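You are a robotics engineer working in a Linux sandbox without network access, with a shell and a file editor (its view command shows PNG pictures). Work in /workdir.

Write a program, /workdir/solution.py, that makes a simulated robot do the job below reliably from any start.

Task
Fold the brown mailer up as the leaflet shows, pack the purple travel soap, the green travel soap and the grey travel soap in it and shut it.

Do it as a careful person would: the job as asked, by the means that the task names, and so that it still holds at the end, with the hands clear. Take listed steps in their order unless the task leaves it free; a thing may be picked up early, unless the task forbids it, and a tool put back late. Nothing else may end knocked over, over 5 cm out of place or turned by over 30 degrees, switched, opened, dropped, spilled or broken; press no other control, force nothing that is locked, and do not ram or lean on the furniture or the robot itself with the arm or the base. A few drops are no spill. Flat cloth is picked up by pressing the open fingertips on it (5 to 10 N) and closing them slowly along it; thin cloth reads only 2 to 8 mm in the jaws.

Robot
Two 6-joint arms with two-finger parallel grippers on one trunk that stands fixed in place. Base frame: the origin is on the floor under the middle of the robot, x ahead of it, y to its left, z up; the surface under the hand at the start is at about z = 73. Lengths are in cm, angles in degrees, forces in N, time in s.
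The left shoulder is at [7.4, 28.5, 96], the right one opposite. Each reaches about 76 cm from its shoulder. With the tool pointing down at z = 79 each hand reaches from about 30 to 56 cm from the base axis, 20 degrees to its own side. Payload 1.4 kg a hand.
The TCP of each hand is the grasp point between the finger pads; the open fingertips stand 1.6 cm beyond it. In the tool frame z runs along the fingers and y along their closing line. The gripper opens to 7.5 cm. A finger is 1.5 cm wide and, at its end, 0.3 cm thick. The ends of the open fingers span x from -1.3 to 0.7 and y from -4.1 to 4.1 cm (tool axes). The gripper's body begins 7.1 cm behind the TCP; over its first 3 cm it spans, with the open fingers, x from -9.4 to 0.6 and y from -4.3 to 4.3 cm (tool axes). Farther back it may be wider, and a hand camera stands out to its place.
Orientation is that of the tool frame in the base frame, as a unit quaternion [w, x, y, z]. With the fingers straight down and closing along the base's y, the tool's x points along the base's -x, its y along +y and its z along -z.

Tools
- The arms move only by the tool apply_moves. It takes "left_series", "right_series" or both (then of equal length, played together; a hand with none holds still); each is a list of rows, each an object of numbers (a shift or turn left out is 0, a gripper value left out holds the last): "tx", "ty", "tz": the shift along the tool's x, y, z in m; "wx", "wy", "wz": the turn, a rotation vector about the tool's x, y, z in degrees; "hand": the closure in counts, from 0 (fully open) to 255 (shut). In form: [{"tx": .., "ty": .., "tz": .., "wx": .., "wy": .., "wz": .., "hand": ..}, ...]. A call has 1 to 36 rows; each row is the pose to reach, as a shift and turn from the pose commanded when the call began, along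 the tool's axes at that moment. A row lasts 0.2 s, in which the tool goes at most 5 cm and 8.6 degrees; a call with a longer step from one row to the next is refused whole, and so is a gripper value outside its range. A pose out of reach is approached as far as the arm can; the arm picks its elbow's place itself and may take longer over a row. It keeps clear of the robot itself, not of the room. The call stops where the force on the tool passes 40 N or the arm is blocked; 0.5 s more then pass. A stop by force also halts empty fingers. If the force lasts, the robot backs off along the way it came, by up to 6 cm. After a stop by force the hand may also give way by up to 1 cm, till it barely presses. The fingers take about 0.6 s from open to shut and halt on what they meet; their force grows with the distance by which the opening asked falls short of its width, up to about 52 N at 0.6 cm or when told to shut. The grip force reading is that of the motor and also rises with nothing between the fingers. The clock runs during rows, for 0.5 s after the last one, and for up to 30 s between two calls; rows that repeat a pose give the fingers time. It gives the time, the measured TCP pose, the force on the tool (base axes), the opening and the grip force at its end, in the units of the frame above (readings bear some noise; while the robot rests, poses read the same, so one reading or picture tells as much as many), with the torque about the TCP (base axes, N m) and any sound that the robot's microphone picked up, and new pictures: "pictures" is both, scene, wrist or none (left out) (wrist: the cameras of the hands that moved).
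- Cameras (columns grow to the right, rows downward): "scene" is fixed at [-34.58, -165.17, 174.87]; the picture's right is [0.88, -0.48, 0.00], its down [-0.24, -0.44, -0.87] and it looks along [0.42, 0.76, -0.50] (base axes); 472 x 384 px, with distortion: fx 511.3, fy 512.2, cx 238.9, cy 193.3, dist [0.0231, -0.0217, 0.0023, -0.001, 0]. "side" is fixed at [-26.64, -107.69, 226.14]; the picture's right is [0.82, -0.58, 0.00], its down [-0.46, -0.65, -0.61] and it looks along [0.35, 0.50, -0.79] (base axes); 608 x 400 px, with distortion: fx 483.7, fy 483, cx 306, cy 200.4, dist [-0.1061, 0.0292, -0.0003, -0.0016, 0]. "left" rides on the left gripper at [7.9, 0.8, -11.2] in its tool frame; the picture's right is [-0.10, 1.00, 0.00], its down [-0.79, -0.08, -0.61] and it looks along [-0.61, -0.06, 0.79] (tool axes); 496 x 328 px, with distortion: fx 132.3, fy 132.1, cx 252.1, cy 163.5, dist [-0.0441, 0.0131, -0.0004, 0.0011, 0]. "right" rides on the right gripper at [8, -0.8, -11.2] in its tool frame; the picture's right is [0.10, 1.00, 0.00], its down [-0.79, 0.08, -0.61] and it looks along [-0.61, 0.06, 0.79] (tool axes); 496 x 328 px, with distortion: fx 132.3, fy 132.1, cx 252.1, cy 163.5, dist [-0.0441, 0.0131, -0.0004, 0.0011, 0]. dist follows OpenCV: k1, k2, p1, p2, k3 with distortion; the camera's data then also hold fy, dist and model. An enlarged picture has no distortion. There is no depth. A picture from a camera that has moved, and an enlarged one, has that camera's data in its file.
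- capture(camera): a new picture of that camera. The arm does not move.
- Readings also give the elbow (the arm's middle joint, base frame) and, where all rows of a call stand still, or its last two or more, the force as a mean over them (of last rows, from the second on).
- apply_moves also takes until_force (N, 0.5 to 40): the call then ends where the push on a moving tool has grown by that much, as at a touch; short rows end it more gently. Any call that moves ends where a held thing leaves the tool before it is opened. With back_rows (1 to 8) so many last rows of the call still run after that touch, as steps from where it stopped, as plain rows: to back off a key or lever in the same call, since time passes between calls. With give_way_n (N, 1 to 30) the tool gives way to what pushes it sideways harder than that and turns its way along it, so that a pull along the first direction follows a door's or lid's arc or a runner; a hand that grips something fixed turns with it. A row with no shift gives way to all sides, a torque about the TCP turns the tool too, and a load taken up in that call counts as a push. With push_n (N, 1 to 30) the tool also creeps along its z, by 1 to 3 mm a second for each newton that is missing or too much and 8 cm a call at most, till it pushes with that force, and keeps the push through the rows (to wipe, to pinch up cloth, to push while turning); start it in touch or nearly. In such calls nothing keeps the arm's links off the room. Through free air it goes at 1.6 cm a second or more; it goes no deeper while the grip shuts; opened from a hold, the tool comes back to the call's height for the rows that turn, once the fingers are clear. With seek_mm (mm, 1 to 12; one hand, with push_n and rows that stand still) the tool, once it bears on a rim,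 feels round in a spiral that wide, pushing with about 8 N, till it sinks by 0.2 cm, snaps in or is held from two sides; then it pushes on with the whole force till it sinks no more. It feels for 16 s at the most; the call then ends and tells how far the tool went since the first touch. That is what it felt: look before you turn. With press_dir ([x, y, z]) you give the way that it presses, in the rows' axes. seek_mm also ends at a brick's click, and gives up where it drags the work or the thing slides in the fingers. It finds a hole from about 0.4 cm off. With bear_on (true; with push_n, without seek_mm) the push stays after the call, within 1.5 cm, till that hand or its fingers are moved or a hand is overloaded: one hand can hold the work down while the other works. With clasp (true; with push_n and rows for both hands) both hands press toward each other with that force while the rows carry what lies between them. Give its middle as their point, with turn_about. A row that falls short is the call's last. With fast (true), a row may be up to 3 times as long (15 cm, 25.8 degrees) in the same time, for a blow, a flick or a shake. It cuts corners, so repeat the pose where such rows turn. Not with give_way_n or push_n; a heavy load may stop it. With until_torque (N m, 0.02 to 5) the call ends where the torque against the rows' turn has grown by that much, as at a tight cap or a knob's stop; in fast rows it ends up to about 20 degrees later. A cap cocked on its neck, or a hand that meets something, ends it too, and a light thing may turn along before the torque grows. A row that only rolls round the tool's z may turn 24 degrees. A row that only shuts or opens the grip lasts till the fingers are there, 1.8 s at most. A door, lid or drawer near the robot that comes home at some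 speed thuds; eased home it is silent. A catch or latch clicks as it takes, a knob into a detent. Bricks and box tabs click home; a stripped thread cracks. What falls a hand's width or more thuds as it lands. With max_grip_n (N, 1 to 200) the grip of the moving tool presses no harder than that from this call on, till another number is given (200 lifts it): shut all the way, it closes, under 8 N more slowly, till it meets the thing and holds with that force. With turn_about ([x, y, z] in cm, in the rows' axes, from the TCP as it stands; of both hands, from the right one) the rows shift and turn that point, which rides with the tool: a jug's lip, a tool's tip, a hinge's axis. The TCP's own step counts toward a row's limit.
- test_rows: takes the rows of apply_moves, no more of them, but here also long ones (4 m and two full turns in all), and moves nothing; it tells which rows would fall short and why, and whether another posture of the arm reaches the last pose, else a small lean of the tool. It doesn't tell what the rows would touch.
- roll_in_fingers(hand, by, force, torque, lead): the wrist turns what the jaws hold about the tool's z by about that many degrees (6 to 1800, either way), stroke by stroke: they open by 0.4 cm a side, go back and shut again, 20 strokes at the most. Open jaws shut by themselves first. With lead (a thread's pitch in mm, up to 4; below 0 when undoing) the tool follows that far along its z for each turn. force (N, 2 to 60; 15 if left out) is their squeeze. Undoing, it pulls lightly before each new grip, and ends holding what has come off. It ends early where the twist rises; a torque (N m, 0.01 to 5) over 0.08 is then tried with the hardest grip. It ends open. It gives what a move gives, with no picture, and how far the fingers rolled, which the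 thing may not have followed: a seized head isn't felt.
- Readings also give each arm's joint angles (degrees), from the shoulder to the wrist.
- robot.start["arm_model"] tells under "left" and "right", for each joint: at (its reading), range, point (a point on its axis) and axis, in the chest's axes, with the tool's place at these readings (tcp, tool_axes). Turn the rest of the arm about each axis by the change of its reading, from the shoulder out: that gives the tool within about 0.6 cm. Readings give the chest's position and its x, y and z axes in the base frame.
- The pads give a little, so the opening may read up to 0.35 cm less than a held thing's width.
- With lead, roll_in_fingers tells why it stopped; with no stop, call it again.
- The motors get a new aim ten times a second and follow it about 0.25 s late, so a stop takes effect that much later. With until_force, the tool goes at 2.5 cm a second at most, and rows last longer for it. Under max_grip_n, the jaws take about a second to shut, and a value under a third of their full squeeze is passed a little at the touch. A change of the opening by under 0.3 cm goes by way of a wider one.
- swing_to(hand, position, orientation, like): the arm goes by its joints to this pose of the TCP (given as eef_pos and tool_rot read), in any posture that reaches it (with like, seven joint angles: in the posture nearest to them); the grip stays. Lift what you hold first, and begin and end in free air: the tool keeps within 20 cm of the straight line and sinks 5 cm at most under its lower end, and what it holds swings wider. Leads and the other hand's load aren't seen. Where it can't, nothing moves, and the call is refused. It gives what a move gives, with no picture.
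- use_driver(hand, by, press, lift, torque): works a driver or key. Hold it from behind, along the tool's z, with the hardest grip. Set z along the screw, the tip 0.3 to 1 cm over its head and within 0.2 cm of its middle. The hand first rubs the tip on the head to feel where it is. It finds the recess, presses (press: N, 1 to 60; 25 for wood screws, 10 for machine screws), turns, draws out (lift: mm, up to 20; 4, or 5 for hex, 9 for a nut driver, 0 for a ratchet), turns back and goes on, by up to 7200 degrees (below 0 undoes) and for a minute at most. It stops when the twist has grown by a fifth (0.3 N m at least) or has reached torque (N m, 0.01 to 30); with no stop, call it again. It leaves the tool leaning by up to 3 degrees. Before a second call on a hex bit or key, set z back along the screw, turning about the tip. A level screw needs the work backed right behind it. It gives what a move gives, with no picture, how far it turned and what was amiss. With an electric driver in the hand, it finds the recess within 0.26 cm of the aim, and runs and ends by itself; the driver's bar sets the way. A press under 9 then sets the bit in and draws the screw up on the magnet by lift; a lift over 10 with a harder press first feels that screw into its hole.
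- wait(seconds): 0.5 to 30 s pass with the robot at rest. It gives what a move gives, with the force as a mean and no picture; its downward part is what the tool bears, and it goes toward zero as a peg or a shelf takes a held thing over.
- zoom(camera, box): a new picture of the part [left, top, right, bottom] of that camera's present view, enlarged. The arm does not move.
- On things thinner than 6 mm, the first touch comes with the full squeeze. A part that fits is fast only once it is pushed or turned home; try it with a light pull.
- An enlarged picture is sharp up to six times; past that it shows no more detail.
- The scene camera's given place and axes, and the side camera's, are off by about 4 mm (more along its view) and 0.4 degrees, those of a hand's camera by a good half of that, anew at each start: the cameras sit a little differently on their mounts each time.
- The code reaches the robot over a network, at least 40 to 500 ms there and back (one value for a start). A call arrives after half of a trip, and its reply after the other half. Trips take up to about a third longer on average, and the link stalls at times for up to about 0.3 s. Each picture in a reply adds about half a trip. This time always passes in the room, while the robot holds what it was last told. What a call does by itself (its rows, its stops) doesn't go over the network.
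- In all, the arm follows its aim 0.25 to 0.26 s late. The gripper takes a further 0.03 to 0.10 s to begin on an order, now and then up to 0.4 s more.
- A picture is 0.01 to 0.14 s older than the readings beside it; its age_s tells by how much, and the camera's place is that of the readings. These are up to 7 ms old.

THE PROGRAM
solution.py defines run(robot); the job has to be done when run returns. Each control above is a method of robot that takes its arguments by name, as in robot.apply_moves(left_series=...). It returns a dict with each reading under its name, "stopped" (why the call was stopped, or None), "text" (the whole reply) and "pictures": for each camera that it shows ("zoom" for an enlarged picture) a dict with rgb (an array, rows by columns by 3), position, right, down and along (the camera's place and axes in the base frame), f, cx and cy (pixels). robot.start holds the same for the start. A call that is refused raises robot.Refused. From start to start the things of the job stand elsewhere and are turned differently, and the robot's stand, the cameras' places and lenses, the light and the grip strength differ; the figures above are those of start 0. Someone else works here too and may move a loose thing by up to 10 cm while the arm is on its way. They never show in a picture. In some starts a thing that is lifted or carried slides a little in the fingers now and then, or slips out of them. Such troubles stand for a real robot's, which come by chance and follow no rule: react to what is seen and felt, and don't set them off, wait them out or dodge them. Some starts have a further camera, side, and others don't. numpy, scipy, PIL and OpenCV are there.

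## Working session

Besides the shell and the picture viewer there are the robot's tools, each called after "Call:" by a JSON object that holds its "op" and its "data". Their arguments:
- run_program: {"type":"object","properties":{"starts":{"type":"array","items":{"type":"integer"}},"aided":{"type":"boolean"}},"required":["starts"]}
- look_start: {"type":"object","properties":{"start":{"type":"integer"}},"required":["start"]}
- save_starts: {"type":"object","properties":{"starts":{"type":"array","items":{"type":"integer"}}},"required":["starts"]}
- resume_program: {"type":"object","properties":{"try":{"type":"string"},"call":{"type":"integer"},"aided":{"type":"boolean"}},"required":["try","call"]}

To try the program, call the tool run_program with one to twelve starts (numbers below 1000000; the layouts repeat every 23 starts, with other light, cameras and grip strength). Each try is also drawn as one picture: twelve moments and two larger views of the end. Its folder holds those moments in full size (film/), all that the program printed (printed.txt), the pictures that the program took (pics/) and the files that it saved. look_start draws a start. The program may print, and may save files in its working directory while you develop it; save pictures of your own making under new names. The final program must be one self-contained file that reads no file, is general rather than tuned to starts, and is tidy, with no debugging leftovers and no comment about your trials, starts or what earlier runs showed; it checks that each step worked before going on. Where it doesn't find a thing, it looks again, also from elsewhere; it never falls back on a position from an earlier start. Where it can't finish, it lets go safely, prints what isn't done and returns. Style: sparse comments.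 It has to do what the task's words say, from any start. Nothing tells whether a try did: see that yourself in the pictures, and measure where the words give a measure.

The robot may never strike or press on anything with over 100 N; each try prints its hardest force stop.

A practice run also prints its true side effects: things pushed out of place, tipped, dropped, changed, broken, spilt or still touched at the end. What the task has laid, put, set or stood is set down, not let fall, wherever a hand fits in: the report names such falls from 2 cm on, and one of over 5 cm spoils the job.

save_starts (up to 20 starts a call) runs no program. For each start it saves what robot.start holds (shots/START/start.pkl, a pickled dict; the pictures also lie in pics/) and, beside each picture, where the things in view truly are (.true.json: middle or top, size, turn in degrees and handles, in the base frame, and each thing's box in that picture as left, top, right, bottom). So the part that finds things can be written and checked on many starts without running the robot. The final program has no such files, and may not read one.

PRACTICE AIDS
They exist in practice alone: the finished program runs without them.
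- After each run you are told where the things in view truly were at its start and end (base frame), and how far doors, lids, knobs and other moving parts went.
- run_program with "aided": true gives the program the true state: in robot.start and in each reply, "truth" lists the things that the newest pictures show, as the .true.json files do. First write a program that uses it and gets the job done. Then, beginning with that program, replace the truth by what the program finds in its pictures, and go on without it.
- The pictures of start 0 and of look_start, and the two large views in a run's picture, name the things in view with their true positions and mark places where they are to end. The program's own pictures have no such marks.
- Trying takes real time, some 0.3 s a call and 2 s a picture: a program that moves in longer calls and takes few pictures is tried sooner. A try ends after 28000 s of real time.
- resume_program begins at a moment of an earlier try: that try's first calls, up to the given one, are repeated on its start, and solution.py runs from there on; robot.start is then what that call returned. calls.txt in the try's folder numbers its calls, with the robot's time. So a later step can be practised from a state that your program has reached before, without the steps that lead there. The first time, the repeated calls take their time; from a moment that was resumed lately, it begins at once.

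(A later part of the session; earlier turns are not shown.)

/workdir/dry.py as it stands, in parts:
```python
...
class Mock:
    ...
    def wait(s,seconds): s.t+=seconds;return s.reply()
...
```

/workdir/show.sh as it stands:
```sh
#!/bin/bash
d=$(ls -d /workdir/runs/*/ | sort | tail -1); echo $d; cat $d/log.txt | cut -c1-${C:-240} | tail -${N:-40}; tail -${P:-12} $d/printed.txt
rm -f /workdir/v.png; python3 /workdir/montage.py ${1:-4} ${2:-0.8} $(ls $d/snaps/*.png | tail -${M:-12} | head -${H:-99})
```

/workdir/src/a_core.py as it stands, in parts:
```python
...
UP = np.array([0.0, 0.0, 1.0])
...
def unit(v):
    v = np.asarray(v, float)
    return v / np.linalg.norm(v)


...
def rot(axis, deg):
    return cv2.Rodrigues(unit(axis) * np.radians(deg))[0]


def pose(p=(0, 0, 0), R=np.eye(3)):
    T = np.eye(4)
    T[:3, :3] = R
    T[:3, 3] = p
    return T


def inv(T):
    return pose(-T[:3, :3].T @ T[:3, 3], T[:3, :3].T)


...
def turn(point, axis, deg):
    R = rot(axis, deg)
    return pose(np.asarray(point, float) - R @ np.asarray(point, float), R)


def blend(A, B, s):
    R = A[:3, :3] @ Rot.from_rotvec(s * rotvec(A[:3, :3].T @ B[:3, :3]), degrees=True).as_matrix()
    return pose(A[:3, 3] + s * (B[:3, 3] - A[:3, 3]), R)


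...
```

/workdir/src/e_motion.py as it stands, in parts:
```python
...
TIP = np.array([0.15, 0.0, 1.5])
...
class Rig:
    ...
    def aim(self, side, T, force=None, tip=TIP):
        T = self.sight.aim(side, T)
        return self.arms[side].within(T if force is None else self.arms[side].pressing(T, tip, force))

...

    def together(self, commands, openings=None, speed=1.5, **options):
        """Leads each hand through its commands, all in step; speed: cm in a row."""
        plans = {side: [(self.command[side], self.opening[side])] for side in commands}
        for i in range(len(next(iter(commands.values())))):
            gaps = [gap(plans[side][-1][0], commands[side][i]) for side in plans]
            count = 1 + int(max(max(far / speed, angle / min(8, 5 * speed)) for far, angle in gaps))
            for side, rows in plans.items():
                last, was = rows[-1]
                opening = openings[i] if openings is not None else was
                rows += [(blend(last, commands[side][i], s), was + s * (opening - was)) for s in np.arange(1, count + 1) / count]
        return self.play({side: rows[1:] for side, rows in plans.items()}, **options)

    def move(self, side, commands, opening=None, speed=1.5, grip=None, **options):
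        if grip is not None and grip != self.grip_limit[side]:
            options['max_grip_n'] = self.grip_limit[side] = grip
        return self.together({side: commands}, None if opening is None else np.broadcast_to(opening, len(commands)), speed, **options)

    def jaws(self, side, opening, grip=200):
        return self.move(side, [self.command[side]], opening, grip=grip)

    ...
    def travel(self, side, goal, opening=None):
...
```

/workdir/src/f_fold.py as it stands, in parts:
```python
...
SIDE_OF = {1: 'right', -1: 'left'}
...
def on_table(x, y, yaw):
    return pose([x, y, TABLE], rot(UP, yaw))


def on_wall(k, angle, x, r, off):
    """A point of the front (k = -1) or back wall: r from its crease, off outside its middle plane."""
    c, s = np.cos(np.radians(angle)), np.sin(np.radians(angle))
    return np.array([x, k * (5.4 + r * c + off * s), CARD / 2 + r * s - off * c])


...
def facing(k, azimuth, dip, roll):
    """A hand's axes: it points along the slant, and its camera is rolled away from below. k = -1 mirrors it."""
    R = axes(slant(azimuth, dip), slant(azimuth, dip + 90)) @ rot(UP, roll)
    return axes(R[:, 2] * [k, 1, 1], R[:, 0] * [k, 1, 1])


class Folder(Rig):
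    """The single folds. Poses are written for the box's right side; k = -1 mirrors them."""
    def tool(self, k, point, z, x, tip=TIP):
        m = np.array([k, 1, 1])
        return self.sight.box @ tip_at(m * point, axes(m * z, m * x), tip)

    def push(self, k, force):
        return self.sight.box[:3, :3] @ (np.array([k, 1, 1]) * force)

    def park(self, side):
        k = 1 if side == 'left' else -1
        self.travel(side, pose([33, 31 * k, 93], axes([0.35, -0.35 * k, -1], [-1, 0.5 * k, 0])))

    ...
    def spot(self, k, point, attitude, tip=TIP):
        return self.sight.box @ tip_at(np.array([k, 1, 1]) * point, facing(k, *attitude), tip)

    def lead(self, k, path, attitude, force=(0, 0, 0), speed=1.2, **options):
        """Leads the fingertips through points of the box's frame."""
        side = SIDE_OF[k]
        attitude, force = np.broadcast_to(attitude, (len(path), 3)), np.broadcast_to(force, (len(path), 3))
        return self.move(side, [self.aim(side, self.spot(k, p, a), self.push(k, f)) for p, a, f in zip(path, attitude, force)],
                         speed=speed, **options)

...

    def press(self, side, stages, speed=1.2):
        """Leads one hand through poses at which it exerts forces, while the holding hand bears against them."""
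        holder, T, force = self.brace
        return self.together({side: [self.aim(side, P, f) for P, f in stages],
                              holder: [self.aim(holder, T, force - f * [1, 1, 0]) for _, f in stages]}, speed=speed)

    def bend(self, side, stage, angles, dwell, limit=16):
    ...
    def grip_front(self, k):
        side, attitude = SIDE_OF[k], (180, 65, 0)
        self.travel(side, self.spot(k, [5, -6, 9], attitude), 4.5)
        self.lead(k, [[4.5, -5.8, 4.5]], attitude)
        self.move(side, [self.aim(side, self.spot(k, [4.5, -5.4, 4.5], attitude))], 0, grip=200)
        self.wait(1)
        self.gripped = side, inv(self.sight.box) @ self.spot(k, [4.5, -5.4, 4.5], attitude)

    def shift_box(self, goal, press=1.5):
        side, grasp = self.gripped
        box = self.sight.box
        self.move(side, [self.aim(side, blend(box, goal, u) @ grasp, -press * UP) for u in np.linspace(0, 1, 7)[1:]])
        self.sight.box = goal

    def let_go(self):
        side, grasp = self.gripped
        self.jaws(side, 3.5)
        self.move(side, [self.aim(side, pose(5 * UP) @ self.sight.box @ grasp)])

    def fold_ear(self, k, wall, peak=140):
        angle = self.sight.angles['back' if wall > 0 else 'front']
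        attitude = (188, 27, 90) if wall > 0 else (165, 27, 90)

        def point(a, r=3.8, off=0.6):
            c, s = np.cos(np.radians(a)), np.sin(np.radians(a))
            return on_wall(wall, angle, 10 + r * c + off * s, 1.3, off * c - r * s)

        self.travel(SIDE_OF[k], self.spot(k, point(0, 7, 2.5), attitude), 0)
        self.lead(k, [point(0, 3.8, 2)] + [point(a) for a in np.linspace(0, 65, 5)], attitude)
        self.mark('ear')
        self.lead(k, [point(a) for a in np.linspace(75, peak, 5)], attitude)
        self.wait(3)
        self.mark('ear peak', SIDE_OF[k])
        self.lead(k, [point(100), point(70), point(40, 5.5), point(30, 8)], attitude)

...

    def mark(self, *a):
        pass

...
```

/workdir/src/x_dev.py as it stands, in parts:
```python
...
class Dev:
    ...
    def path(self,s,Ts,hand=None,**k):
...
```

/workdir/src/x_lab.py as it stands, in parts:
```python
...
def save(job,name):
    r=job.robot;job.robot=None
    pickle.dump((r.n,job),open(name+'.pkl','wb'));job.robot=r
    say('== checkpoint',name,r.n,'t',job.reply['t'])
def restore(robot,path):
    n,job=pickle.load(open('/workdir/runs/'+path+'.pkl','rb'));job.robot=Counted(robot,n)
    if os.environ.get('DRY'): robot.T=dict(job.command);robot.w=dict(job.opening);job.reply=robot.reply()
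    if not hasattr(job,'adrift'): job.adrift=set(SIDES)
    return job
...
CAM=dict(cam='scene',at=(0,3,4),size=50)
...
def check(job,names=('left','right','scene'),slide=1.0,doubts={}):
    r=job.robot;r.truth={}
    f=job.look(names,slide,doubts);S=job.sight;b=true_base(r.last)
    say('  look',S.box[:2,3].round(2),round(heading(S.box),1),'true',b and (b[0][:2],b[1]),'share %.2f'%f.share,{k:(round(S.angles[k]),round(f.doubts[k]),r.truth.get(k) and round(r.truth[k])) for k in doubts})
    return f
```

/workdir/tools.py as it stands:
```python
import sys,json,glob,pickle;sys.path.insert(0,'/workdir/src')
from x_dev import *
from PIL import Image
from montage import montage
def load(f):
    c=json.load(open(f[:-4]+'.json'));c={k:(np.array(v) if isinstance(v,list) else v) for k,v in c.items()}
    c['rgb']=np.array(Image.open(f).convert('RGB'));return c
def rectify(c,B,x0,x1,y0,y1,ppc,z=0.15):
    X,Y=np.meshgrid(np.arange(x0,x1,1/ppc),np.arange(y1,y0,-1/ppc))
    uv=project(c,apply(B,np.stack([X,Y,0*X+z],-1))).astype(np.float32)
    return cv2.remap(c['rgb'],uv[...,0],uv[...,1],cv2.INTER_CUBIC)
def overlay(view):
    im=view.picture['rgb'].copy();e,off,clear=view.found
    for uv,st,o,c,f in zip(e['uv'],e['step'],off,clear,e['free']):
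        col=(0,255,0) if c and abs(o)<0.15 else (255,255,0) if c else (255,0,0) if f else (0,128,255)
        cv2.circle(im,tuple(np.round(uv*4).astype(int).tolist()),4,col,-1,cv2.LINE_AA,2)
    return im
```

View /workdir/start0/pics/000_side.png

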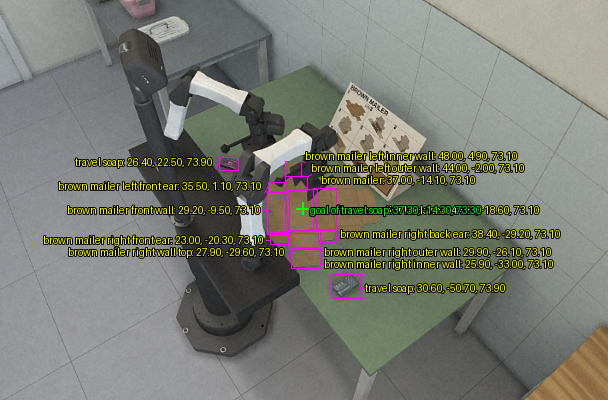

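```bash
cd /workdir; python3 montage.py 4 0.6 $(ls runs/059_start14/snaps/*.png | tail -12); cat montage.py; cat src/x_dev.py | head -60; cat design.py | head -80
```

```text
import sys
from PIL import Image, ImageDraw
def montage(files,out,cols=3,scale=1.0,labels=None):
    ims=[Image.open(f).convert('RGB') if isinstance(f,str) else Image.fromarray(f) for f in files]
    W=max(i.width for i in ims);H=max(i.height for i in ims)
    rows=(len(ims)+cols-1)//cols
    o=Image.new('RGB',(cols*W,rows*H))
    for k,i in enumerate(ims):
        o.paste(i,((k%cols)*W,(k//cols)*H))
    if scale!=1: o=o.resize((int(o.width*scale),int(o.height*scale)),Image.LANCZOS)
    d=ImageDraw.Draw(o)
    for k,f in enumerate(files):
        lab=labels[k] if labels else (f.split('/')[-1] if isinstance(f,str) else str(k))
        d.text((int((k%cols)*W*scale)+2,int((k//cols)*H*scale)+2),lab,fill=(255,255,0))
    o.save(out)
if __name__=='__main__':
    montage(sys.argv[3:],'/workdir/v.png',int(sys.argv[1]),float(sys.argv[2]))
from a_core import *
def rows(C,Ts,hand=None):
    out=[]
    for T in Ts:
        D=inv(C)@T; w=rotvec(D[:3,:3]); t=D[:3,3]/100
        r=dict(tx=t[0],ty=t[1],tz=t[2],wx=w[0],wy=w[1],wz=w[2])
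        if hand is not None: r['hand']=hand
        out.append({k:float(v) for k,v in r.items()})
    return out
def project(cam,P):
    d=np.asarray(P,float)-cam['position']
    x=d@cam['right']/(d@cam['along']);y=d@cam['down']/(d@cam['along'])
    k1,k2,p1,p2,k3=cam.get('dist',np.zeros(5));r2=x*x+y*y;g=1+k1*r2+k2*r2*r2+k3*r2**3
    return np.stack([cam['cx']+cam['f']*(x*g+2*p1*x*y+p2*(r2+2*x*x)),cam['cy']+cam.get('fy',cam['f'])*(y*g+p1*(r2+2*y*y)+2*p2*x*y)],-1)
class Dev:
    def __init__(s,robot,cams=None):
        s.robot=robot; s.C={k:read_pose(robot.start,k) for k in SIDES}; s.last=robot.start
        s.cams=cams or robot.start['pictures']
    def go(self,s,T,hand=None,v=3,w=7,**k):
        C=self.C
        d,a=gap(C[s],T); n=int(max(d/v,a/w))+1
        return self.path(s,[blend(C[s],T,(i+1)/n) for i in range(n)],hand,**k)
    def path(self,s,Ts,hand=None,**k):
        C=self.C;T=Ts[-1]
        r=self.robot.apply_moves(**{s+'_series':rows(C[s],Ts,hand)},**k)
        C[s]=T;self.last=r
        import pickle
        with open('moves.pkl','ab') as f: pickle.dump((s,T,{k:v for k,v in r.items() if k!='pictures'}),f)
        M=read_pose(r,s)
        if 'now the measured' in r['text'] or 'out of reach' in r['text']: C[s]=M
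        extra=[l for l in r['text'].split('\n') if not l.startswith(('t:','left_','right_','chest','left joints allow','right joints allow'))]
        say(s,T[:3,3].round(2),'err',(M[:3,3]-T[:3,3]).round(2),rotvec(M[:3,:3]@T[:3,:3].T).round(1),r[s+'_ft_force'],r[s+'_gripper_width'],r['stopped'],r['t'],extra)
        return r
    def look(s,cam,P,size):
        c=s.cams[cam];uv=project(c,P);h,w=c['rgb'].shape[:2] if 'rgb' in c else c['shape']
        a=size*c['f']/np.linalg.norm(P-c['position'])/2;b=a*h/w
        u=np.clip(uv[0],a,w-a);v=np.clip(uv[1],b,h-b)
        return s.robot.zoom(camera=cam,box=[int(round(x)) for x in (u-a,v-b,u+a,v+b)])
np.set_printoptions(suppress=True,linewidth=200)
def say(*a):
    with open('log.txt','a') as f: print(*a,file=f)
SHORT={'front wall':'front','back wall':'back','lid':'lid','tuck flap':'tuck'}
for _s,_k in (('left','L'),('right','R')):
    SHORT.update({_s+' outer wall':'outer'+_k,_s+' wall top':'top'+_k,_s+' inner wall':'inner'+_k,_s+' front ear':'ear_f'+_k,_s+' back ear':'ear_b'+_k,_s+' lid wing':'wing'+_k})
def true_angles(r):
    return {SHORT[t['name'][13:]]:t['now'] for t in r.get('truth',[]) if 'now' in t}
def true_base(r):
    m=[t for t in r.get('truth',[]) if t['name']=='brown mailer']
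    return m and (m[0]['centre'],m[0]['yaw'],m[0]['tilt'])
from tools import *
from c_shape import *
import itertools
st=pickle.load(open('/workdir/shots/14/start.pkl','rb'));A={s:Arm(st,s) for s in SIDES}
SHELF=(np.array([-10,-40,80.5]),np.array([15.5,40,86.5]))
def BOX(x0,y0=0,yaw=0): return pose([x0,y0,73],rot(UP,yaw-90))
def at(p,R,tp=(0.15,0,1.5)): return pose(p,R)@pose(-np.array(tp))
def ev(side,B,T,w,ang={},skip=(),other=None,tipz=-0.5):
    S,m=arm_spheres(A[side],B@T,w);n=len(hand_spheres(round(float(w),1)))
    far=np.r_[hand_spheres(round(float(w),1))[:,2]<tipz,np.ones(len(S)-n,bool)]
    o=dict(joint=m/5,table=(S[far,2]-S[far,3]).min()-73,shelf=block_distance(S[:-3],*SHELF).min())
    F=panel_frames({**FLAT,**ang})
    for k in PANELS:
        if F[k][2,2]>0.99 and abs(F[k][2,3])<0.5: continue
        if k+'!' in skip: continue
        d=panel_distance(S,B@F[k],PANELS[k][3]);o[k]=d[far].min() if k in skip else d.min()
    if other is not None: o['other']=mutual_distance(S,other)+1
    return o
def worst(os_):
    o={}
    for x in os_:
        for k,v in x.items(): o[k]=min(o.get(k,99),v)
    return o
def fmt(o,lim=2.5): return ' '.join('%s %.1f'%(k,v) for k,v in sorted(o.items(),key=lambda t:t[1]) if v<lim or k=='joint')
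def zdir(az,inc): return np.array([np.cos(np.radians(az))*np.cos(np.radians(inc)),np.sin(np.radians(az))*np.cos(np.radians(inc)),-np.sin(np.radians(inc))])
```

View /workdir/v.png

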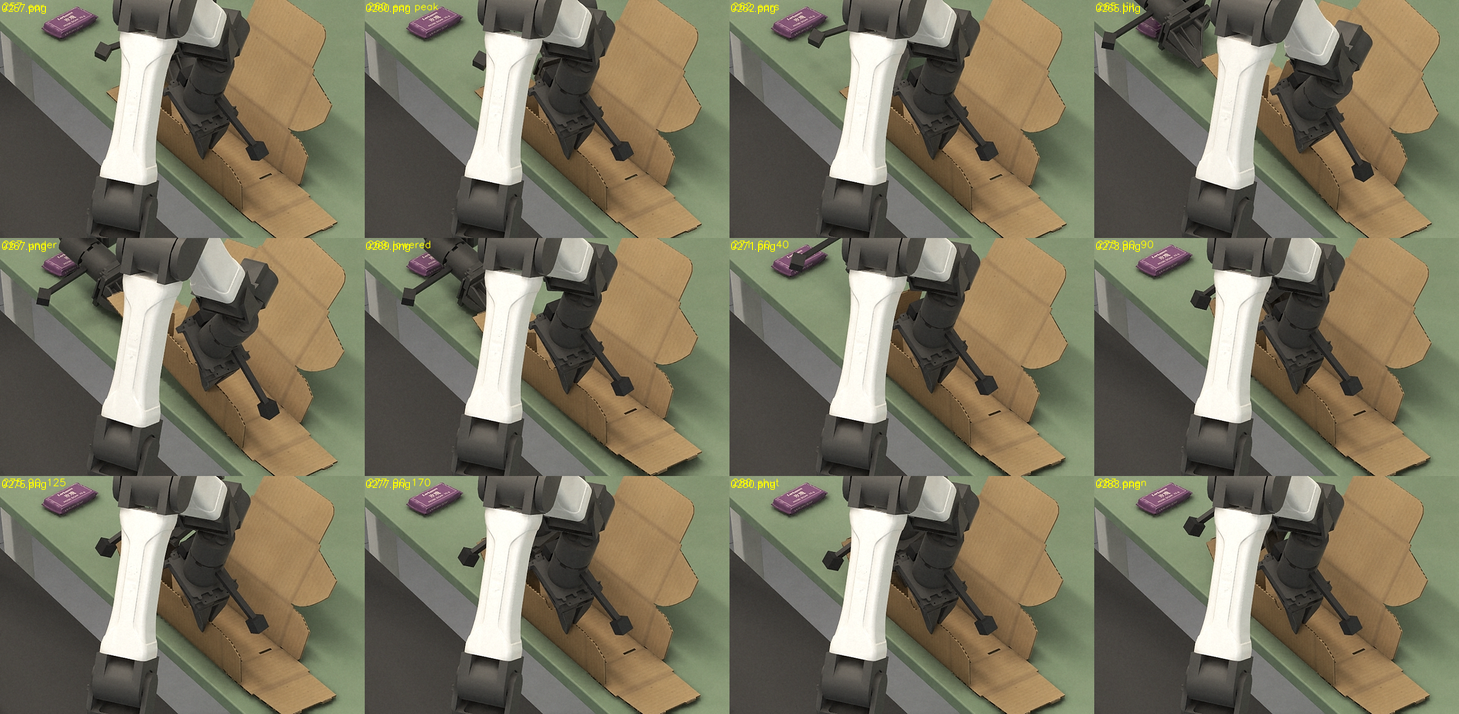

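```bash
cd /workdir; python3 - <<'E'
import re
s=open('src/f_fold.py').read()
a=s.index('    def shift_box');b=s.index('    def let_go')
s=s[:a]+'''    def shift_box(self, goal, press=1.5, lean=0):
        side, grasp = self.gripped
        box, grasp = self.sight.box, turn([0, -5.4, 0], [1, 0, 0], lean) @ grasp
        self.move(side, [self.aim(side, blend(box, goal, u) @ grasp, -press * UP) for u in np.linspace(0, 1, 7)[1:]])
        self.sight.box = goal
        self.brace = side, goal @ grasp, -press * UP

'''+s[b:]
a=s.index('    def fold_ear');b=s.index('    def mark')
s=s[:a]+'''    def fold_ear(self, k, wall, peak=150):
        angle = self.sight.angles['back' if wall > 0 else 'front']
        attitude = (188, 27, 90) if wall > 0 else (172, 27, 90)

        def point(a, r=3.8, off=0.6):
            c, s = np.cos(np.radians(a)), np.sin(np.radians(a))
            return on_wall(wall, angle, 10 + r * c + off * s, 1.3, off * c - r * s)

        def stage(a, load):
            return self.spot(k, point(a), attitude), self.push(k, unit(point(a, off=0) - point(a))) * load

        self.travel(SIDE_OF[k], self.spot(k, point(0, 7, 2.5), attitude), 0)
        self.lead(k, [point(0, 3.8, 2), point(0)], attitude)
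        self.press(SIDE_OF[k], [stage(a, min(2.5, a / 20)) for a in np.linspace(0, peak, 12)])
        self.wait(3)
        self.mark('ear peak', SIDE_OF[k])
        self.press(SIDE_OF[k], [stage(a, 0) for a in (110, 90, 70)])
        self.lead(k, [point(40, 5.5), point(30, 8)], attitude)

    def jaw_pose(self, k, point, dip, lean=0, opening=0):
        """The hand points in at the side wall, jaws above each other, with the lower fingertip at the point."""
        R = rot([1, 0, 0], lean) @ facing(1, np.interp(dip, [20, 60], [165, 180]), dip, 90)
        return self.tool(k, point, R[:, 2], R[:, 0], TIP - [0, k * (opening / 2 + 0.15), 0])

    def under_side(self, k):
        side, flat = SIDE_OF[k], self.sight.box
        self.travel(side, self.jaw_pose(k, [29, -3.5, 1.5], 22), 0)
        self.shift_box(flat @ turn([-k * 10.33, 0, 0], [0, -k, 0], 16), 0)
        tilted, self.sight.box = self.sight.box, flat
        self.mark('tilt')
        self.move(side, [self.aim(side, self.jaw_pose(k, [21, -2, 1.3], 21))])
        self.sight.box = tilted
        self.shift_box(flat, 9, 8)
        self.mark('lowered', side)

    def roll_side(self, k):
        side = SIDE_OF[k]

        def stage(angle, r, dip, load, lean=0, opening=0):
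            c, s = np.cos(np.radians(angle)), np.sin(np.radians(angle))
            return (self.jaw_pose(k, [10.33 + r * c + 0.3 * s, -1.5, 0.15 + r * s - 0.3 * c], dip, lean, opening),
                    self.push(k, [-s * load, 0, c * load]))

        self.press(side, [stage(12, 8, 21, 1), stage(20, 6.2, 21, 1), stage(40, 6, 21, 2)])
        self.mark('40', side)
        self.press(side, [stage(60, 6, 22, 2), stage(75, 6, 23, 2.5), stage(90, 6, 25, 3)])
        self.mark('90', side)
        self.shift_box(self.sight.box, 9, 0)
        for stages in ([(5.8, 30, 3, 0, 2), (5.5, 35, 3, 2, 4), (5.5, 45, 3, 6, 5.8)],
                       [(5.5, 55, 3, 10, 6), (5.5, 65, 3, 15, 6), (5.5, 78, 2, 20, 6)],
                       [(5.2, 90, 1, 22, 5.8), (4.5, 90, 0, 22, 4.8), (3.8, 90, 0, 22, 3.5)]):
            self.press(side, [stage(90, *s) for s in stages], openings=[s[-1] for s in stages])
            self.mark('%d %.1f' % stages[-1][1::3], side)
        self.press(side, [stage(90, 3.2, 90, 0, 22, w) for w in (2, 1)], openings=[2, 1])
        self.mark('near', side)
        self.jaws(side, 0)
        self.wait(1.5)
        self.mark('shut', side)
        self.jaws(side, 3)
        self.move(side, [pose(7 * UP) @ self.command[side]])
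        self.mark('open', side)

'''+s[b:]
s=s.replace('''    def press(self, side, stages, speed=1.2):''','''    def press(self, side, stages, speed=1.2, openings=None):''')
s=s.replace('''for _, f in stages]}, speed=speed)''','''for _, f in stages]},
                             {} if openings is None else {side: openings}, speed)''')
open('src/f_fold.py','w').write(s)
s=open('src/e_motion.py').read()
s=s.replace("def together(self, commands, openings=None,","def together(self, commands, openings={},")
s=s.replace("opening = openings[i] if openings is not None else was","opening = openings[side][i] if side in openings else was")
s=s.replace("None if opening is None else np.broadcast_to(opening, len(commands))","{} if opening is None else {side: np.broadcast_to(opening, len(commands))}")
open('src/e_motion.py','w').write(s)
E
cat > solution.py <<'E'
import sys
sys.path.insert(0,'/workdir/src')
from x_lab import *
DRY=os.environ.get('DRY')
CAM.update(cam='scene',at=(9,0,5),size=30)
def run(robot):
    j=restore(robot,'059_start14/earsL');S=j.sight
    j.let_go();j.park('right');check(j,doubts={'back':5,'lid':5,'front':8,'ear_fL':10,'ear_bL':10})
    j.grip_front(-1);j.shift_box(on_table(41,1,-90),6);check(j,doubts={'back':5,'lid':5,'front':8})
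    save(j,'swapped')
    j.fold_ear(1,-1);S.angles['ear_fR']=80
    j.fold_ear(1,1);S.angles['ear_bR']=70;j.mark('ears')
    save(j,'ears')
    j.under_side(1)
    save(j,'under')
    j.roll_side(1)
    save(j,'sideR')
E
python3 dry.py 14
```

```text
== checkpoint swapped 277 t 15.4
   ! 286 apply_moves None ['MARGIN right 1.4 [ -2.  87.  34.  77.  28. -20.]']
== checkpoint ears 293 t 46.5
== checkpoint under 299 t 54.5
== checkpoint sideR 318 t 70.0
robot time 70 cpu 2
```

Call:
{"op": "resume_program", "data": {"try": "059_start14", "call": 262, "aided": true}}

```text
start 14: the program ran to its end; ended at 536 s after 56 calls; force stops 0; side effects: parcel front is still touched; parcel right inner is still touched; picture: runs/060_start14/film.png
truly, at the start (base frame, cm): brown mailer middle [46.9, -2.9, 73.1], turned -85.0 degrees; travel soap middle [42.4, 25.9, 73.9], turned 11.0 degrees; brown mailer inside top [47.3, -2.8, 73.3], turned -85.0 degrees; travel soap middle [54.5, 37.3, 73.9], turned 102.0 degrees; travel soap middle [49.8, -45.8, 73.9], turned -98.0 degrees; brown mailer left front ear middle [36.9, 8.7, 73.1], turned to -0.0 degrees (shut 90.0, open 0.0); brown mailer left wall top middle [45.2, 15.0, 73.1], turned to 0.0 degrees (shut 90.0, open 0.0); brown mailer left inner wall middle [44.9, 19.0, 73.1], turned to 0.0 degrees (shut 90.0, open 0.0); brown mailer left outer wall middle [45.6, 11.1, 73.1], turned to -0.0 degrees (shut 90.0, open 0.0); brown mailer front wall middle [37.9, -3.7, 73.1], turned to -0.0 degrees (shut 90.0, open 0.0); brown mailer right front ear middle [39.1, -16.0, 73.1], turned to -0.0 degrees (shut 90.0, open 0.0); brown mailer left back ear middle [54.6, 10.3, 73.1], turned to 0.0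 degrees (shut 90.0, open 0.0); brown mailer right outer wall middle [48.1, -16.8, 73.1], turned to -0.0 degrees (shut 90.0, open 0.0); brown mailer right wall top middle [48.5, -20.8, 73.1], turned to 0.0 degrees (shut 90.0, open 0.0); brown mailer right inner wall middle [48.8, -24.7, 73.1], turned to 0.0 degrees (shut 90.0, open 0.0); brown mailer back wall middle [55.9, -2.0, 73.1], turned to -0.0 degrees (shut 90.0, open 0.0)
truly, at the end (base frame, cm): brown mailer middle [41.3, 1.7, 73.1], turned -87.0 degrees; travel soap middle [42.0, 46.9, 73.9], turned 11.0 degrees; brown mailer inside top [41.7, 1.7, 73.3], turned -87.0 degrees; travel soap middle [54.5, 37.3, 73.9], turned 102.0 degrees; travel soap middle [49.8, -45.8, 73.9], turned -98.0 degrees; brown mailer right inner wall middle [41.8, -7.8, 84.1], turned to 1.4 degrees (shut 90.0, open 0.0); brown mailer right wall top middle [41.9, -9.7, 80.7], turned to 36.8 degrees (shut 90.0, open 0.0); brown mailer front wall middle [36.0, 1.4, 76.8], turned to 90.9 degrees (shut 90.0, open 0.0); brown mailer left front ear middle [37.7, 12.3, 76.6], turned to 69.6 degrees (shut 90.0, open 0.0); brown mailer right front ear middle [38.9, -8.5, 76.6], turned to 88.9 degrees (shut 90.0, open 0.0); brown mailer right outer wall middle [41.8, -9.2, 76.8], turned to 80.2 degrees (shut 90.0, open 0.0); brown mailer right back ear middle [46.4, -8.3, 77.3], turned to 85.0 degrees (shut 90.0, open 0.0); brown mailer left outer wall middle [40.6, 15.7, 73.2], turned to 0.3 degrees (shut 90.0, open 0.0); brown mailer left back ear middle [45.5, 13.0, 77.2], turned to 64.0 degrees (shut 90.0, open 0.0); brown mailer back wall middle [48.1, 2.0, 76.5], turned to 67.2 degrees (shut 90.0, open 0.0); brown mailer right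 lid wing middle [53.0, -9.6, 84.2], turned to 1.4 degrees (shut 90.0, open 0.0)
truly, parts that move: brown mailer left front ear turns from 90 (shut) to 0 (open) degrees: -0 at the start, -1.1 to 123.2 on the way, 69.6 at the end; brown mailer left wall top turns from 90 (shut) to 0 (open) degrees: 0 at the start, 0 to 0.1 on the way, 0.1 at the end; brown mailer left inner wall turns from 90 (shut) to 0 (open) degrees: 0 at the start, -0.1 to 0 on the way, -0 at the end; brown mailer left outer wall turns from 90 (shut) to 0 (open) degrees: -0 at the start, -0 to 14.3 on the way, 0.3 at the end; brown mailer front wall turns from 90 (shut) to 0 (open) degrees: -0 at the start, -0 to 90.9 on the way, 90.9 at the end; brown mailer right front ear turns from 90 (shut) to 0 (open) degrees: -0 at the start, -1.1 to 154.2 on the way, 88.9 at the end; brown mailer left back ear turns from 90 (shut) to 0 (open) degrees: 0 at the start, -1.2 to 113.8 on the way, 64 at the end; brown mailer right outer wall turns from 90 (shut) to 0 (open) degrees: -0 at the start, -0.2 to 91 on the way, 80.2 at the end
```

```bash
cd /workdir; N=40 M=15 C=220 ./show.sh 5 0.65
```

```text
/workdir/runs/060_start14/
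  look [41.49 -0.57] -90.4 true ([41.4, -0.6], -90.0) share 0.90 {'back': (72, 1, 71), 'lid': (-13, 1, -12), 'front': (84, 0, 84), 'ear_fL': (70, 5, 70), 'ear_bL': (67, 7, 64)}
  look [41.13  0.15] -90.6 true ([41.1, -0.1], -91.0) share 0.93 {'back': (71, 1, 70), 'lid': (-12, 1, -12), 'front': (89, 0, 89)}
== checkpoint swapped 277 t 470.1
# 283 ear peak ([41.2, 0.5], 73.2, -90.0, 0) {'ear_fR': 154, 'front': 89, 'ear_fL': 70, 'ear_bR': -1, 'ear_bL': 64, 'back': 71}
      tip [ 6.97 -3.67  1.53] F [-2.3 -0.5 -0.4] w 0.0
# 290 ear peak ([41.5, 1.1], 73.2, -87.0, 0) {'ear_bR': 120, 'front': 89, 'ear_fL': 70, 'ear_fR': 88, 'back': 69, 'wingR': 3, 'ear_bL': 64}
      tip [7.51 3.69 2.03] F [-3.3  2.  -1.3] w 0.0
# 293 ears ([41.4, 1.0], 73.1, -88.0, 0) {'front': 89, 'ear_fL': 70, 'ear_bR': 68, 'ear_fR': 88, 'ear_bL': 64, 'back': 71, 'wingR': 1}
== checkpoint ears 293 t 506.6
# 296 tilt ([41.2, 0.7], 75.9, -89.0, 14) {'front': 88, 'ear_fL': 70, 'outerL': 14, 'ear_bL': 64, 'back': 71, 'ear_fR': 88, 'lid': -12}
# 299 lowered ([40.9, 0.7], 73.1, -90.0, 0) {'innerR': 6, 'topR': 6, 'front': 82, 'ear_fL': 70, 'outerR': 10, 'ear_bL': 64, 'ear_fR': 88, 'back': 71, 'ear_bR': 68}
      tip [21.04 -2.08  1.22] F [-0.7  0.4  0.1] w 0.0
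== checkpoint under 299 t 516.3
# 301 40 ([40.9, 1.0], 73.1, -89.0, 0) {'outerR': 38, 'front': 83, 'ear_fL': 70, 'ear_fR': 88, 'ear_bR': 68, 'ear_bL': 64, 'back': 71}
      tip [15.22 -1.39  4.2 ] F [-3.   0.  -0.3] w 0.0
# 303 90 ([40.9, 0.9], 73.2, -89.0, 0) {'outerR': 84, 'ear_fR': 88, 'front': 83, 'ear_fL': 70, 'ear_bR': 87, 'ear_bL': 64, 'wingR': 1, 'back': 67}
      tip [10.47 -1.62  6.41] F [-2.7 -0.3 -0.9] w 0.0
# 306 45 5.8 ([41.3, 1.3], 73.2, -87.0, 0) {'topR': 8, 'outerR': 91, 'ear_fR': 107, 'front': 91, 'ear_fL': 70, 'ear_bR': 91, 'ear_bL': 64, 'back': 67, 'wingR': 1}
      tip [11.18 -0.85  6.03] F [-10.9  -0.3  -1. ] w 5.71
# 308 78 6.0 ([41.4, 1.8], 73.1, -86.0, 0) {'topR': 53, 'front': 91, 'ear_fL': 70, 'outerR': 91, 'innerR': 2, 'ear_fR': 114, 'ear_bR': 92, 'ear_bL': 64, 'wingR': 1, 'back': 67}
      tip [10.87 -0.42  7.61] F [ -9.6   1.7 -11.2] w 5.9
# 310 90 3.5 ([41.4, 1.8], 73.1, -86.0, 0) {'topR': 61, 'innerR': 2, 'front': 91, 'ear_fL': 70, 'outerR': 91, 'ear_fR': 106, 'ear_bR': 93, 'ear_bL': 64, 'wingR': 1, 'back': 67}
      tip [ 9.9  -0.46  7.83] F [ -4.9   6.2 -21.8] w 3.48
# 312 near ([41.4, 1.8], 73.1, -86.0, 0) {'topR': 65, 'innerR': 2, 'outerR': 90, 'front': 91, 'ear_fL': 70, 'ear_bR': 93, 'ear_fR': 96, 'wingR': 1, 'ear_bL': 64, 'back': 67}
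      tip [8.75 2.   7.65] F [ -2.6   3.1 -16.5] w 0.94
# 315 shut ([41.4, 1.8], 73.1, -86.0, 0) {'topR': 66, 'innerR': 2, 'outerR': 90, 'front': 91, 'ear_fL': 70, 'ear_bR': 92, 'ear_fR': 90, 'wingR': 1, 'ear_bL': 64, 'back': 67}
      tip [8.3  2.06 7.66] F [ -2.    3.  -15.9] w 0.0
# 318 open ([41.3, 1.7], 73.1, -87.0, 0) {'innerR': 1, 'topR': 37, 'front': 91, 'ear_fL': 70, 'ear_fR': 89, 'outerR': 80, 'ear_bR': 85, 'ear_bL': 64, 'back': 67, 'wingR': 1}
      tip [10.75 -1.38  9.91] F [-1.  -0.9  1.9] w 3.0
== checkpoint sideR 318 t 536.1
```

View /workdir/v.png

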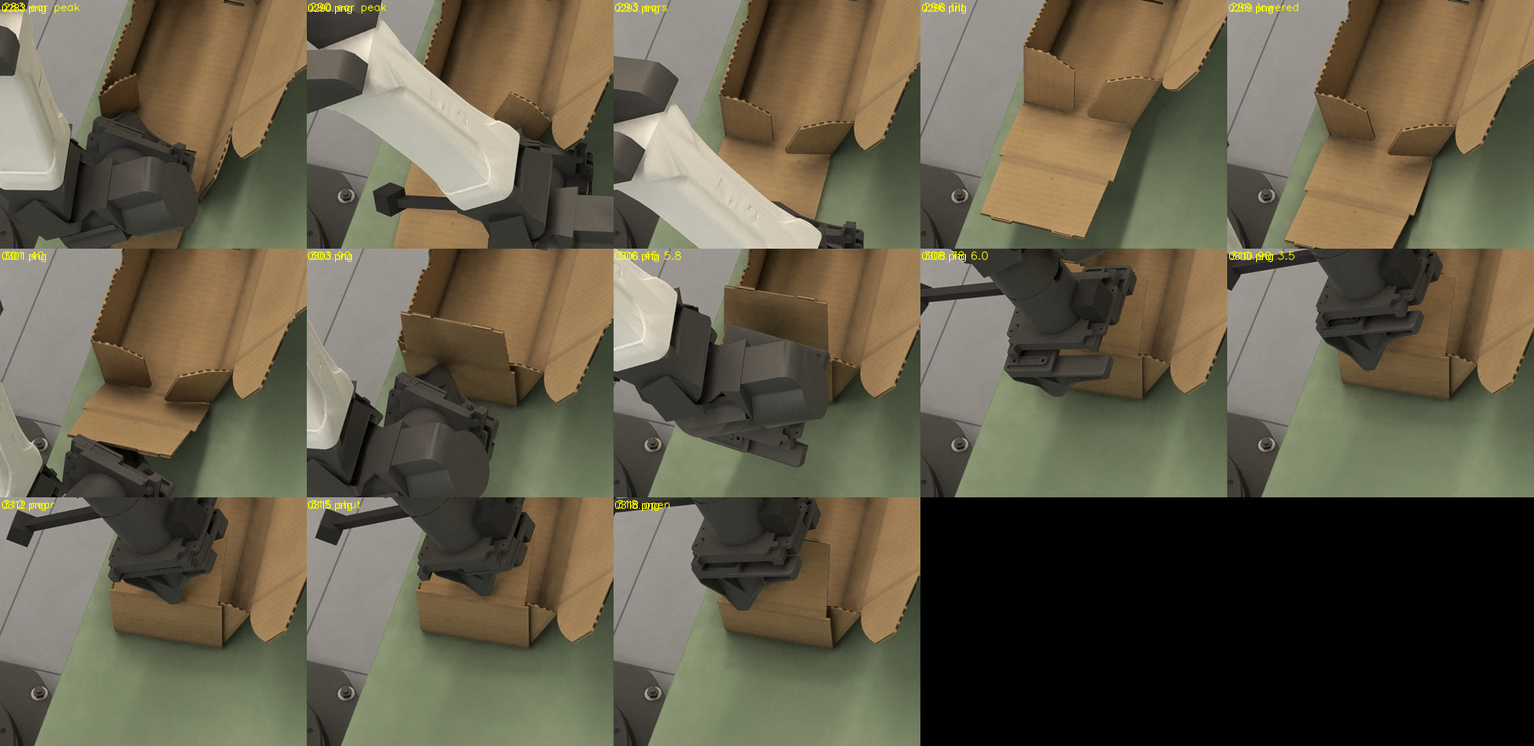

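```bash
cd /workdir; python3 - <<'E'
s=open('src/f_fold.py').read()
a=s.index("        self.shift_box(self.sight.box, 9, 0)");b=s.index("        self.press(side, [stage(90, 3.2")
s=s[:a]+'''        self.shift_box(self.sight.box, 9, 4)
        self.press(side, [(self.jaw_pose(k, [x, -1.5, 6], 25, 0, w), 0 * UP) for x, w in ((11.5, 0), (14.5, 6))], openings=[0, 6])
        self.mark('opened', side)
        for stages in ([(6, 27, 2.5, 0, 6), (6, 35, 3, 2, 6), (5.8, 45, 3, 6, 6)],
                       [(5.5, 55, 3, 10, 6), (5.5, 65, 3, 15, 6), (5.5, 78, 2, 20, 6)],
                       [(5.2, 90, 1, 22, 5.8), (4.5, 90, 0, 22, 4.8), (3.8, 90, 0, 22, 3.5)]):
            self.press(side, [stage(90, *s) for s in stages], openings=[s[-1] for s in stages])
            self.mark('%d %.1f' % stages[-1][1::3], side)
'''+s[b:]
open('src/f_fold.py','w').write(s)
E
cat > solution.py <<'E'
import sys
sys.path.insert(0,'/workdir/src')
from x_lab import *
DRY=os.environ.get('DRY')
CAM.update(cam='scene',at=(9,0,6),size=24)
def run(robot):
    j=restore(robot,'060_start14/under');S=j.sight
    j.roll_side(1)
    save(j,'sideR')
E
python3 dry.py 14
```

```text
== checkpoint sideR 320 t 17.6
robot time 18 cpu 0
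```

Call:
{"op": "resume_program", "data": {"try": "060_start14", "call": 299, "aided": true}}

```text
start 14: the program ran to its end; ended at 539 s after 21 calls; force stops 0; side effects: parcel front is still touched; parcel right inner is still touched; picture: runs/061_start14/film.png
truly, at the start (base frame, cm): brown mailer middle [46.9, -2.9, 73.1], turned -85.0 degrees; travel soap middle [42.4, 25.9, 73.9], turned 11.0 degrees; brown mailer inside top [47.3, -2.8, 73.3], turned -85.0 degrees; travel soap middle [54.5, 37.3, 73.9], turned 102.0 degrees; travel soap middle [49.8, -45.8, 73.9], turned -98.0 degrees; brown mailer left front ear middle [36.9, 8.7, 73.1], turned to -0.0 degrees (shut 90.0, open 0.0); brown mailer left wall top middle [45.2, 15.0, 73.1], turned to 0.0 degrees (shut 90.0, open 0.0); brown mailer left inner wall middle [44.9, 19.0, 73.1], turned to 0.0 degrees (shut 90.0, open 0.0); brown mailer left outer wall middle [45.6, 11.1, 73.1], turned to -0.0 degrees (shut 90.0, open 0.0); brown mailer front wall middle [37.9, -3.7, 73.1], turned to -0.0 degrees (shut 90.0, open 0.0); brown mailer right front ear middle [39.1, -16.0, 73.1], turned to -0.0 degrees (shut 90.0, open 0.0); brown mailer left back ear middle [54.6, 10.3, 73.1], turned to 0.0 degrees (shut 90.0, open 0.0); brown mailer right outer wall middle [48.1, -16.8, 73.1], turned to -0.0 degrees (shut 90.0, open 0.0); brown mailer right wall top middle [48.5, -20.8, 73.1], turned to 0.0 degrees (shut 90.0, open 0.0); brown mailer right inner wall middle [48.8, -24.7, 73.1], turned to 0.0 degrees (shut 90.0, open 0.0); brown mailer back wall middle [55.9, -2.0, 73.1], turned to -0.0 degrees (shut 90.0, open 0.0)
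truly, at the end (base frame, cm): brown mailer middle [41.0, 0.7, 73.2], turned -89.0 degrees; travel soap middle [42.0, 46.9, 73.9], turned 11.0 degrees; brown mailer inside top [41.4, 0.7, 73.3], turned -89.0 degrees; travel soap middle [54.5, 37.3, 73.9], turned 102.0 degrees; travel soap middle [49.8, -45.8, 73.9], turned -98.0 degrees; brown mailer right inner wall middle [41.3, -10.9, 81.2], turned to 64.9 degrees (shut 90.0, open 0.0); brown mailer front wall middle [35.4, 0.6, 76.8], turned to 86.9 degrees (shut 90.0, open 0.0); brown mailer left front ear middle [37.3, 11.4, 76.8], turned to 69.6 degrees (shut 90.0, open 0.0); brown mailer right wall top middle [41.3, -14.1, 79.3], turned to 36.7 degrees (shut 90.0, open 0.0); brown mailer right front ear middle [38.0, -9.4, 76.8], turned to 88.2 degrees (shut 90.0, open 0.0); brown mailer right outer wall middle [41.3, -11.9, 76.0], turned to 52.1 degrees (shut 90.0, open 0.0); brown mailer right back ear middle [46.0, -10.0, 77.3], turned to 69.9 degrees (shut 90.0, open 0.0); brown mailer left outer wall middle [40.6, 14.7, 73.2], turned to 0.4 degrees (shut 90.0, open 0.0); brown mailer left back ear middle [45.5, 11.9, 77.2], turned to 64.0 degrees (shut 90.0, open 0.0); brown mailer right lid wing middle [52.5, -10.9, 84.1], turned to 1.4 degrees (shut 90.0, open 0.0); brown mailer back wall middle [47.8, 0.9, 76.5], turned to 66.6 degrees (shut 90.0, open 0.0)
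truly, parts that move: brown mailer left front ear turns from 90 (shut) to 0 (open) degrees: -0 at the start, -0 to 70.6 on the way, 69.6 at the end; brown mailer left wall top turns from 90 (shut) to 0 (open) degrees: 0 at the start, 0 to 0.1 on the way, 0.1 at the end; brown mailer left inner wall turns from 90 (shut) to 0 (open) degrees: 0 at the start, -0.1 to 0 on the way, -0 at the end; brown mailer left outer wall turns from 90 (shut) to 0 (open) degrees: -0 at the start, -0 to 14.3 on the way, 0.4 at the end; brown mailer front wall turns from 90 (shut) to 0 (open) degrees: -0 at the start, -0 to 89.5 on the way, 86.9 at the end; brown mailer right front ear turns from 90 (shut) to 0 (open) degrees: -0 at the start, -1.1 to 154.2 on the way, 88.2 at the end; brown mailer left back ear turns from 90 (shut) to 0 (open) degrees: 0 at the start, 0 to 64.1 on the way, 64 at the end; brown mailer right outer wall turns from 90 (shut) to 0 (open) degrees: -0 at the start, -0 to 90.4 on the way, 52.1 at the end
```

```bash
cd /workdir; N=40 M=8 C=220 ./show.sh 4 0.75
```

```text
/workdir/runs/061_start14/
# 301 40 ([41.0, 1.0], 73.1, -88.0, 0) {'topR': 5, 'innerR': 4, 'front': 83, 'ear_fL': 70, 'outerR': 40, 'ear_fR': 88, 'ear_bR': 68, 'ear_bL': 64, 'back': 71}
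      tip [15.55 -1.1   4.91] F [-6.8  1.5 -2.2] w 0.0
# 303 90 ([41.0, 1.0], 73.2, -88.0, 0) {'topR': 4, 'outerR': 84, 'ear_fR': 88, 'innerR': 3, 'front': 83, 'ear_fL': 70, 'ear_bR': 87, 'ear_bL': 64, 'wingR': 1, 'back': 68}
      tip [10.4  -1.57  6.76] F [-3.2  0.2 -1.7] w 0.0
# 306 opened ([41.0, 0.8], 73.1, -88.0, 0) {'topR': 5, 'innerR': 4, 'front': 86, 'ear_fL': 70, 'outerR': 77, 'ear_fR': 88, 'ear_bR': 84, 'ear_bL': 64, 'wingR': 1, 'back': 68}
      tip [13.34 -1.36  8.34] F [-0.1 -0.1  0.9] w 6.0
# 308 45 6.0 ([41.0, 0.7], 73.2, -88.0, 0) {'topR': 35, 'innerR': 15, 'front': 87, 'ear_fL': 70, 'outerR': 90, 'ear_fR': 90, 'ear_bR': 90, 'ear_bL': 64, 'wingR': 1, 'back': 68}
      tip [ 8.05 -1.34  8.6 ] F [-2.4 -0.3 -1.5] w 6.0
# 310 78 6.0 ([41.0, 0.7], 73.1, -88.0, 0) {'innerR': 37, 'topR': 56, 'ear_fR': 90, 'outerR': 90, 'front': 87, 'ear_fL': 70, 'ear_bR': 91, 'ear_bL': 64, 'back': 67, 'wingR': 1}
      tip [ 6.84 -1.27  7.04] F [-1.3  0.4 -2.9] w 6.0
# 312 90 3.5 ([41.0, 0.7], 73.1, -88.0, 0) {'topR': 73, 'innerR': 64, 'ear_fR': 89, 'outerR': 89, 'front': 87, 'ear_fL': 70, 'ear_bR': 90, 'ear_bL': 64, 'back': 67, 'wingR': 1}
      tip [ 8.41 -1.01  5.06] F [-0.7  1.1 -5.5] w 3.5
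# 314 near ([41.0, 0.7], 73.1, -88.0, 0) {'topR': 68, 'innerR': 106, 'ear_fR': 90, 'outerR': 90, 'front': 87, 'ear_fL': 70, 'ear_bR': 90, 'ear_bL': 64, 'back': 67, 'wingR': 1}
      tip [ 9.45 -0.92  4.58] F [-0.7  1.4 -6.5] w 1.2
# 317 shut ([41.0, 0.7], 73.1, -88.0, 0) {'topR': 67, 'innerR': 113, 'ear_fR': 90, 'outerR': 90, 'front': 87, 'ear_fL': 70, 'ear_bR': 90, 'ear_bL': 64, 'back': 67, 'wingR': 1}
      tip [ 9.57 -0.93  4.55] F [-0.7  1.4 -6.3] w 0.84
# 320 open ([41.0, 0.7], 73.2, -89.0, 0) {'innerR': 65, 'front': 87, 'ear_fL': 70, 'topR': 37, 'ear_fR': 88, 'outerR': 52, 'ear_bR': 70, 'ear_bL': 64, 'wingR': 1, 'back': 67}
      tip [ 9.82 -1.74 10.03] F [ 0.4 -0.4  1.5] w 3.05
== checkpoint sideR 320 t 538.4
```

View /workdir/v.png

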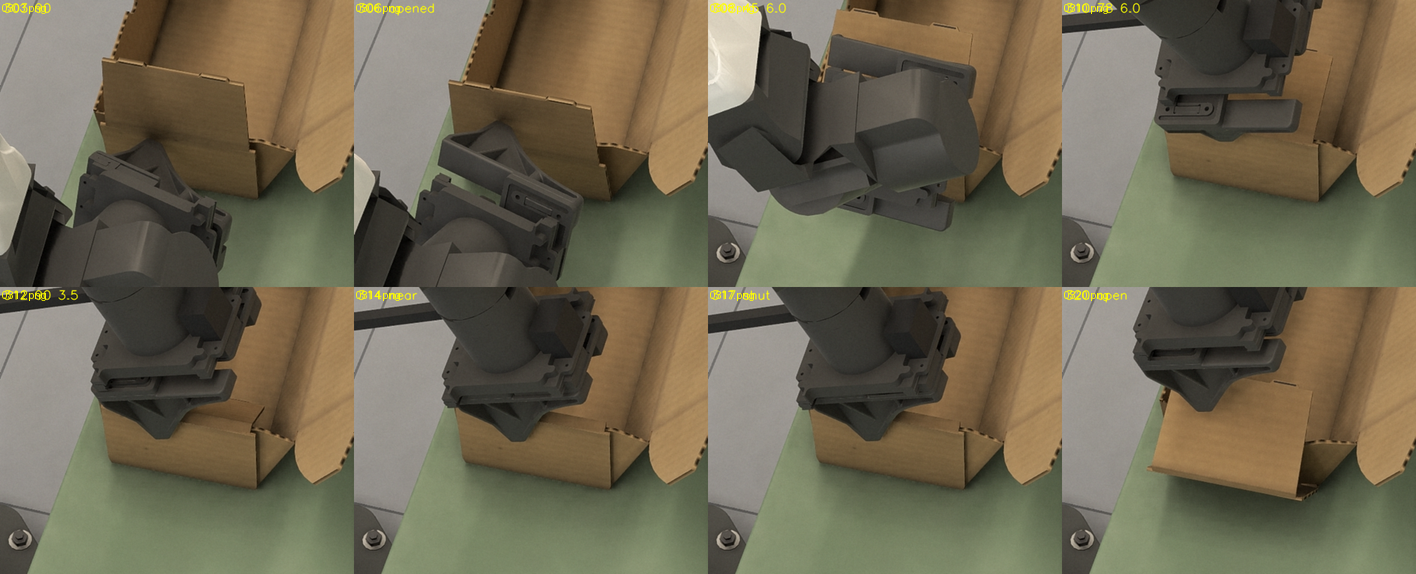

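```bash
cd /workdir; python3 - <<'E'
s=open('src/f_fold.py').read()
a=s.index("        self.jaws(side, 0)\n        self.wait(1.5)");b=s.index("    def mark")
s=s[:a]+'''
    def right_back_wall(self, k):
        """Pinches this side's back ear and draws the back wall upright by it."""
        side, angle = SIDE_OF[k], self.sight.angles['back']

        def pinch(x, r=3.0):
            return self.jaw_pose(k, on_wall(1, angle, x + 0.15, r, -3.0), 90, 15)

        self.travel(side, pinch(11, 9), 4.5)
        self.move(side, [self.aim(side, T) for T in (pinch(11), pinch(10))], [4.5, 2])
        self.jaws(side, 0)
        self.mark('pinched', side)
        box = self.sight.box
        for a in (82, 88, 94):
            self.move(side, [self.aim(side, box @ turn([0, 5.4, 0], [1, 0, 0], a - angle) @ inv(box) @ pinch(10))])
            self.mark('back %d' % a, side)

'''+s[b:]
open('src/f_fold.py','w').write(s)
E
cat > solution.py <<'E'
import sys
sys.path.insert(0,'/workdir/src')
from x_lab import *
DRY=os.environ.get('DRY')
CAM.update(cam='scene',at=(4,0,6),size=34)
def run(robot):
    j=restore(robot,'060_start14/under');S=j.sight
    m=Folder.mark;Folder.mark=lambda *a:0
    j.roll_side(1);Folder.mark=m
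    j.let_go();S.angles.update(outerR=90,topR=90,innerR=90,back=68,ear_bR=90,ear_fR=90);j.mark('free','right')
    save(j,'rolled')
    j.right_back_wall(-1)
    save(j,'upright')
    j.jaws('right',2);j.mark('2','right')
    j.jaws('right',0);j.wait(1);j.mark('0','right')
    j.move('right',[pose(-3*UP)@j.command['right']]);j.mark('down','right')
    j.move('right',[pose(3*UP)@j.command['right']]);j.jaws('right',4);j.mark('4','right')
E
python3 dry.py 14
```

```text
== checkpoint rolled 310 t 15.2
== checkpoint upright 321 t 24.1
robot time 29 cpu 1
```

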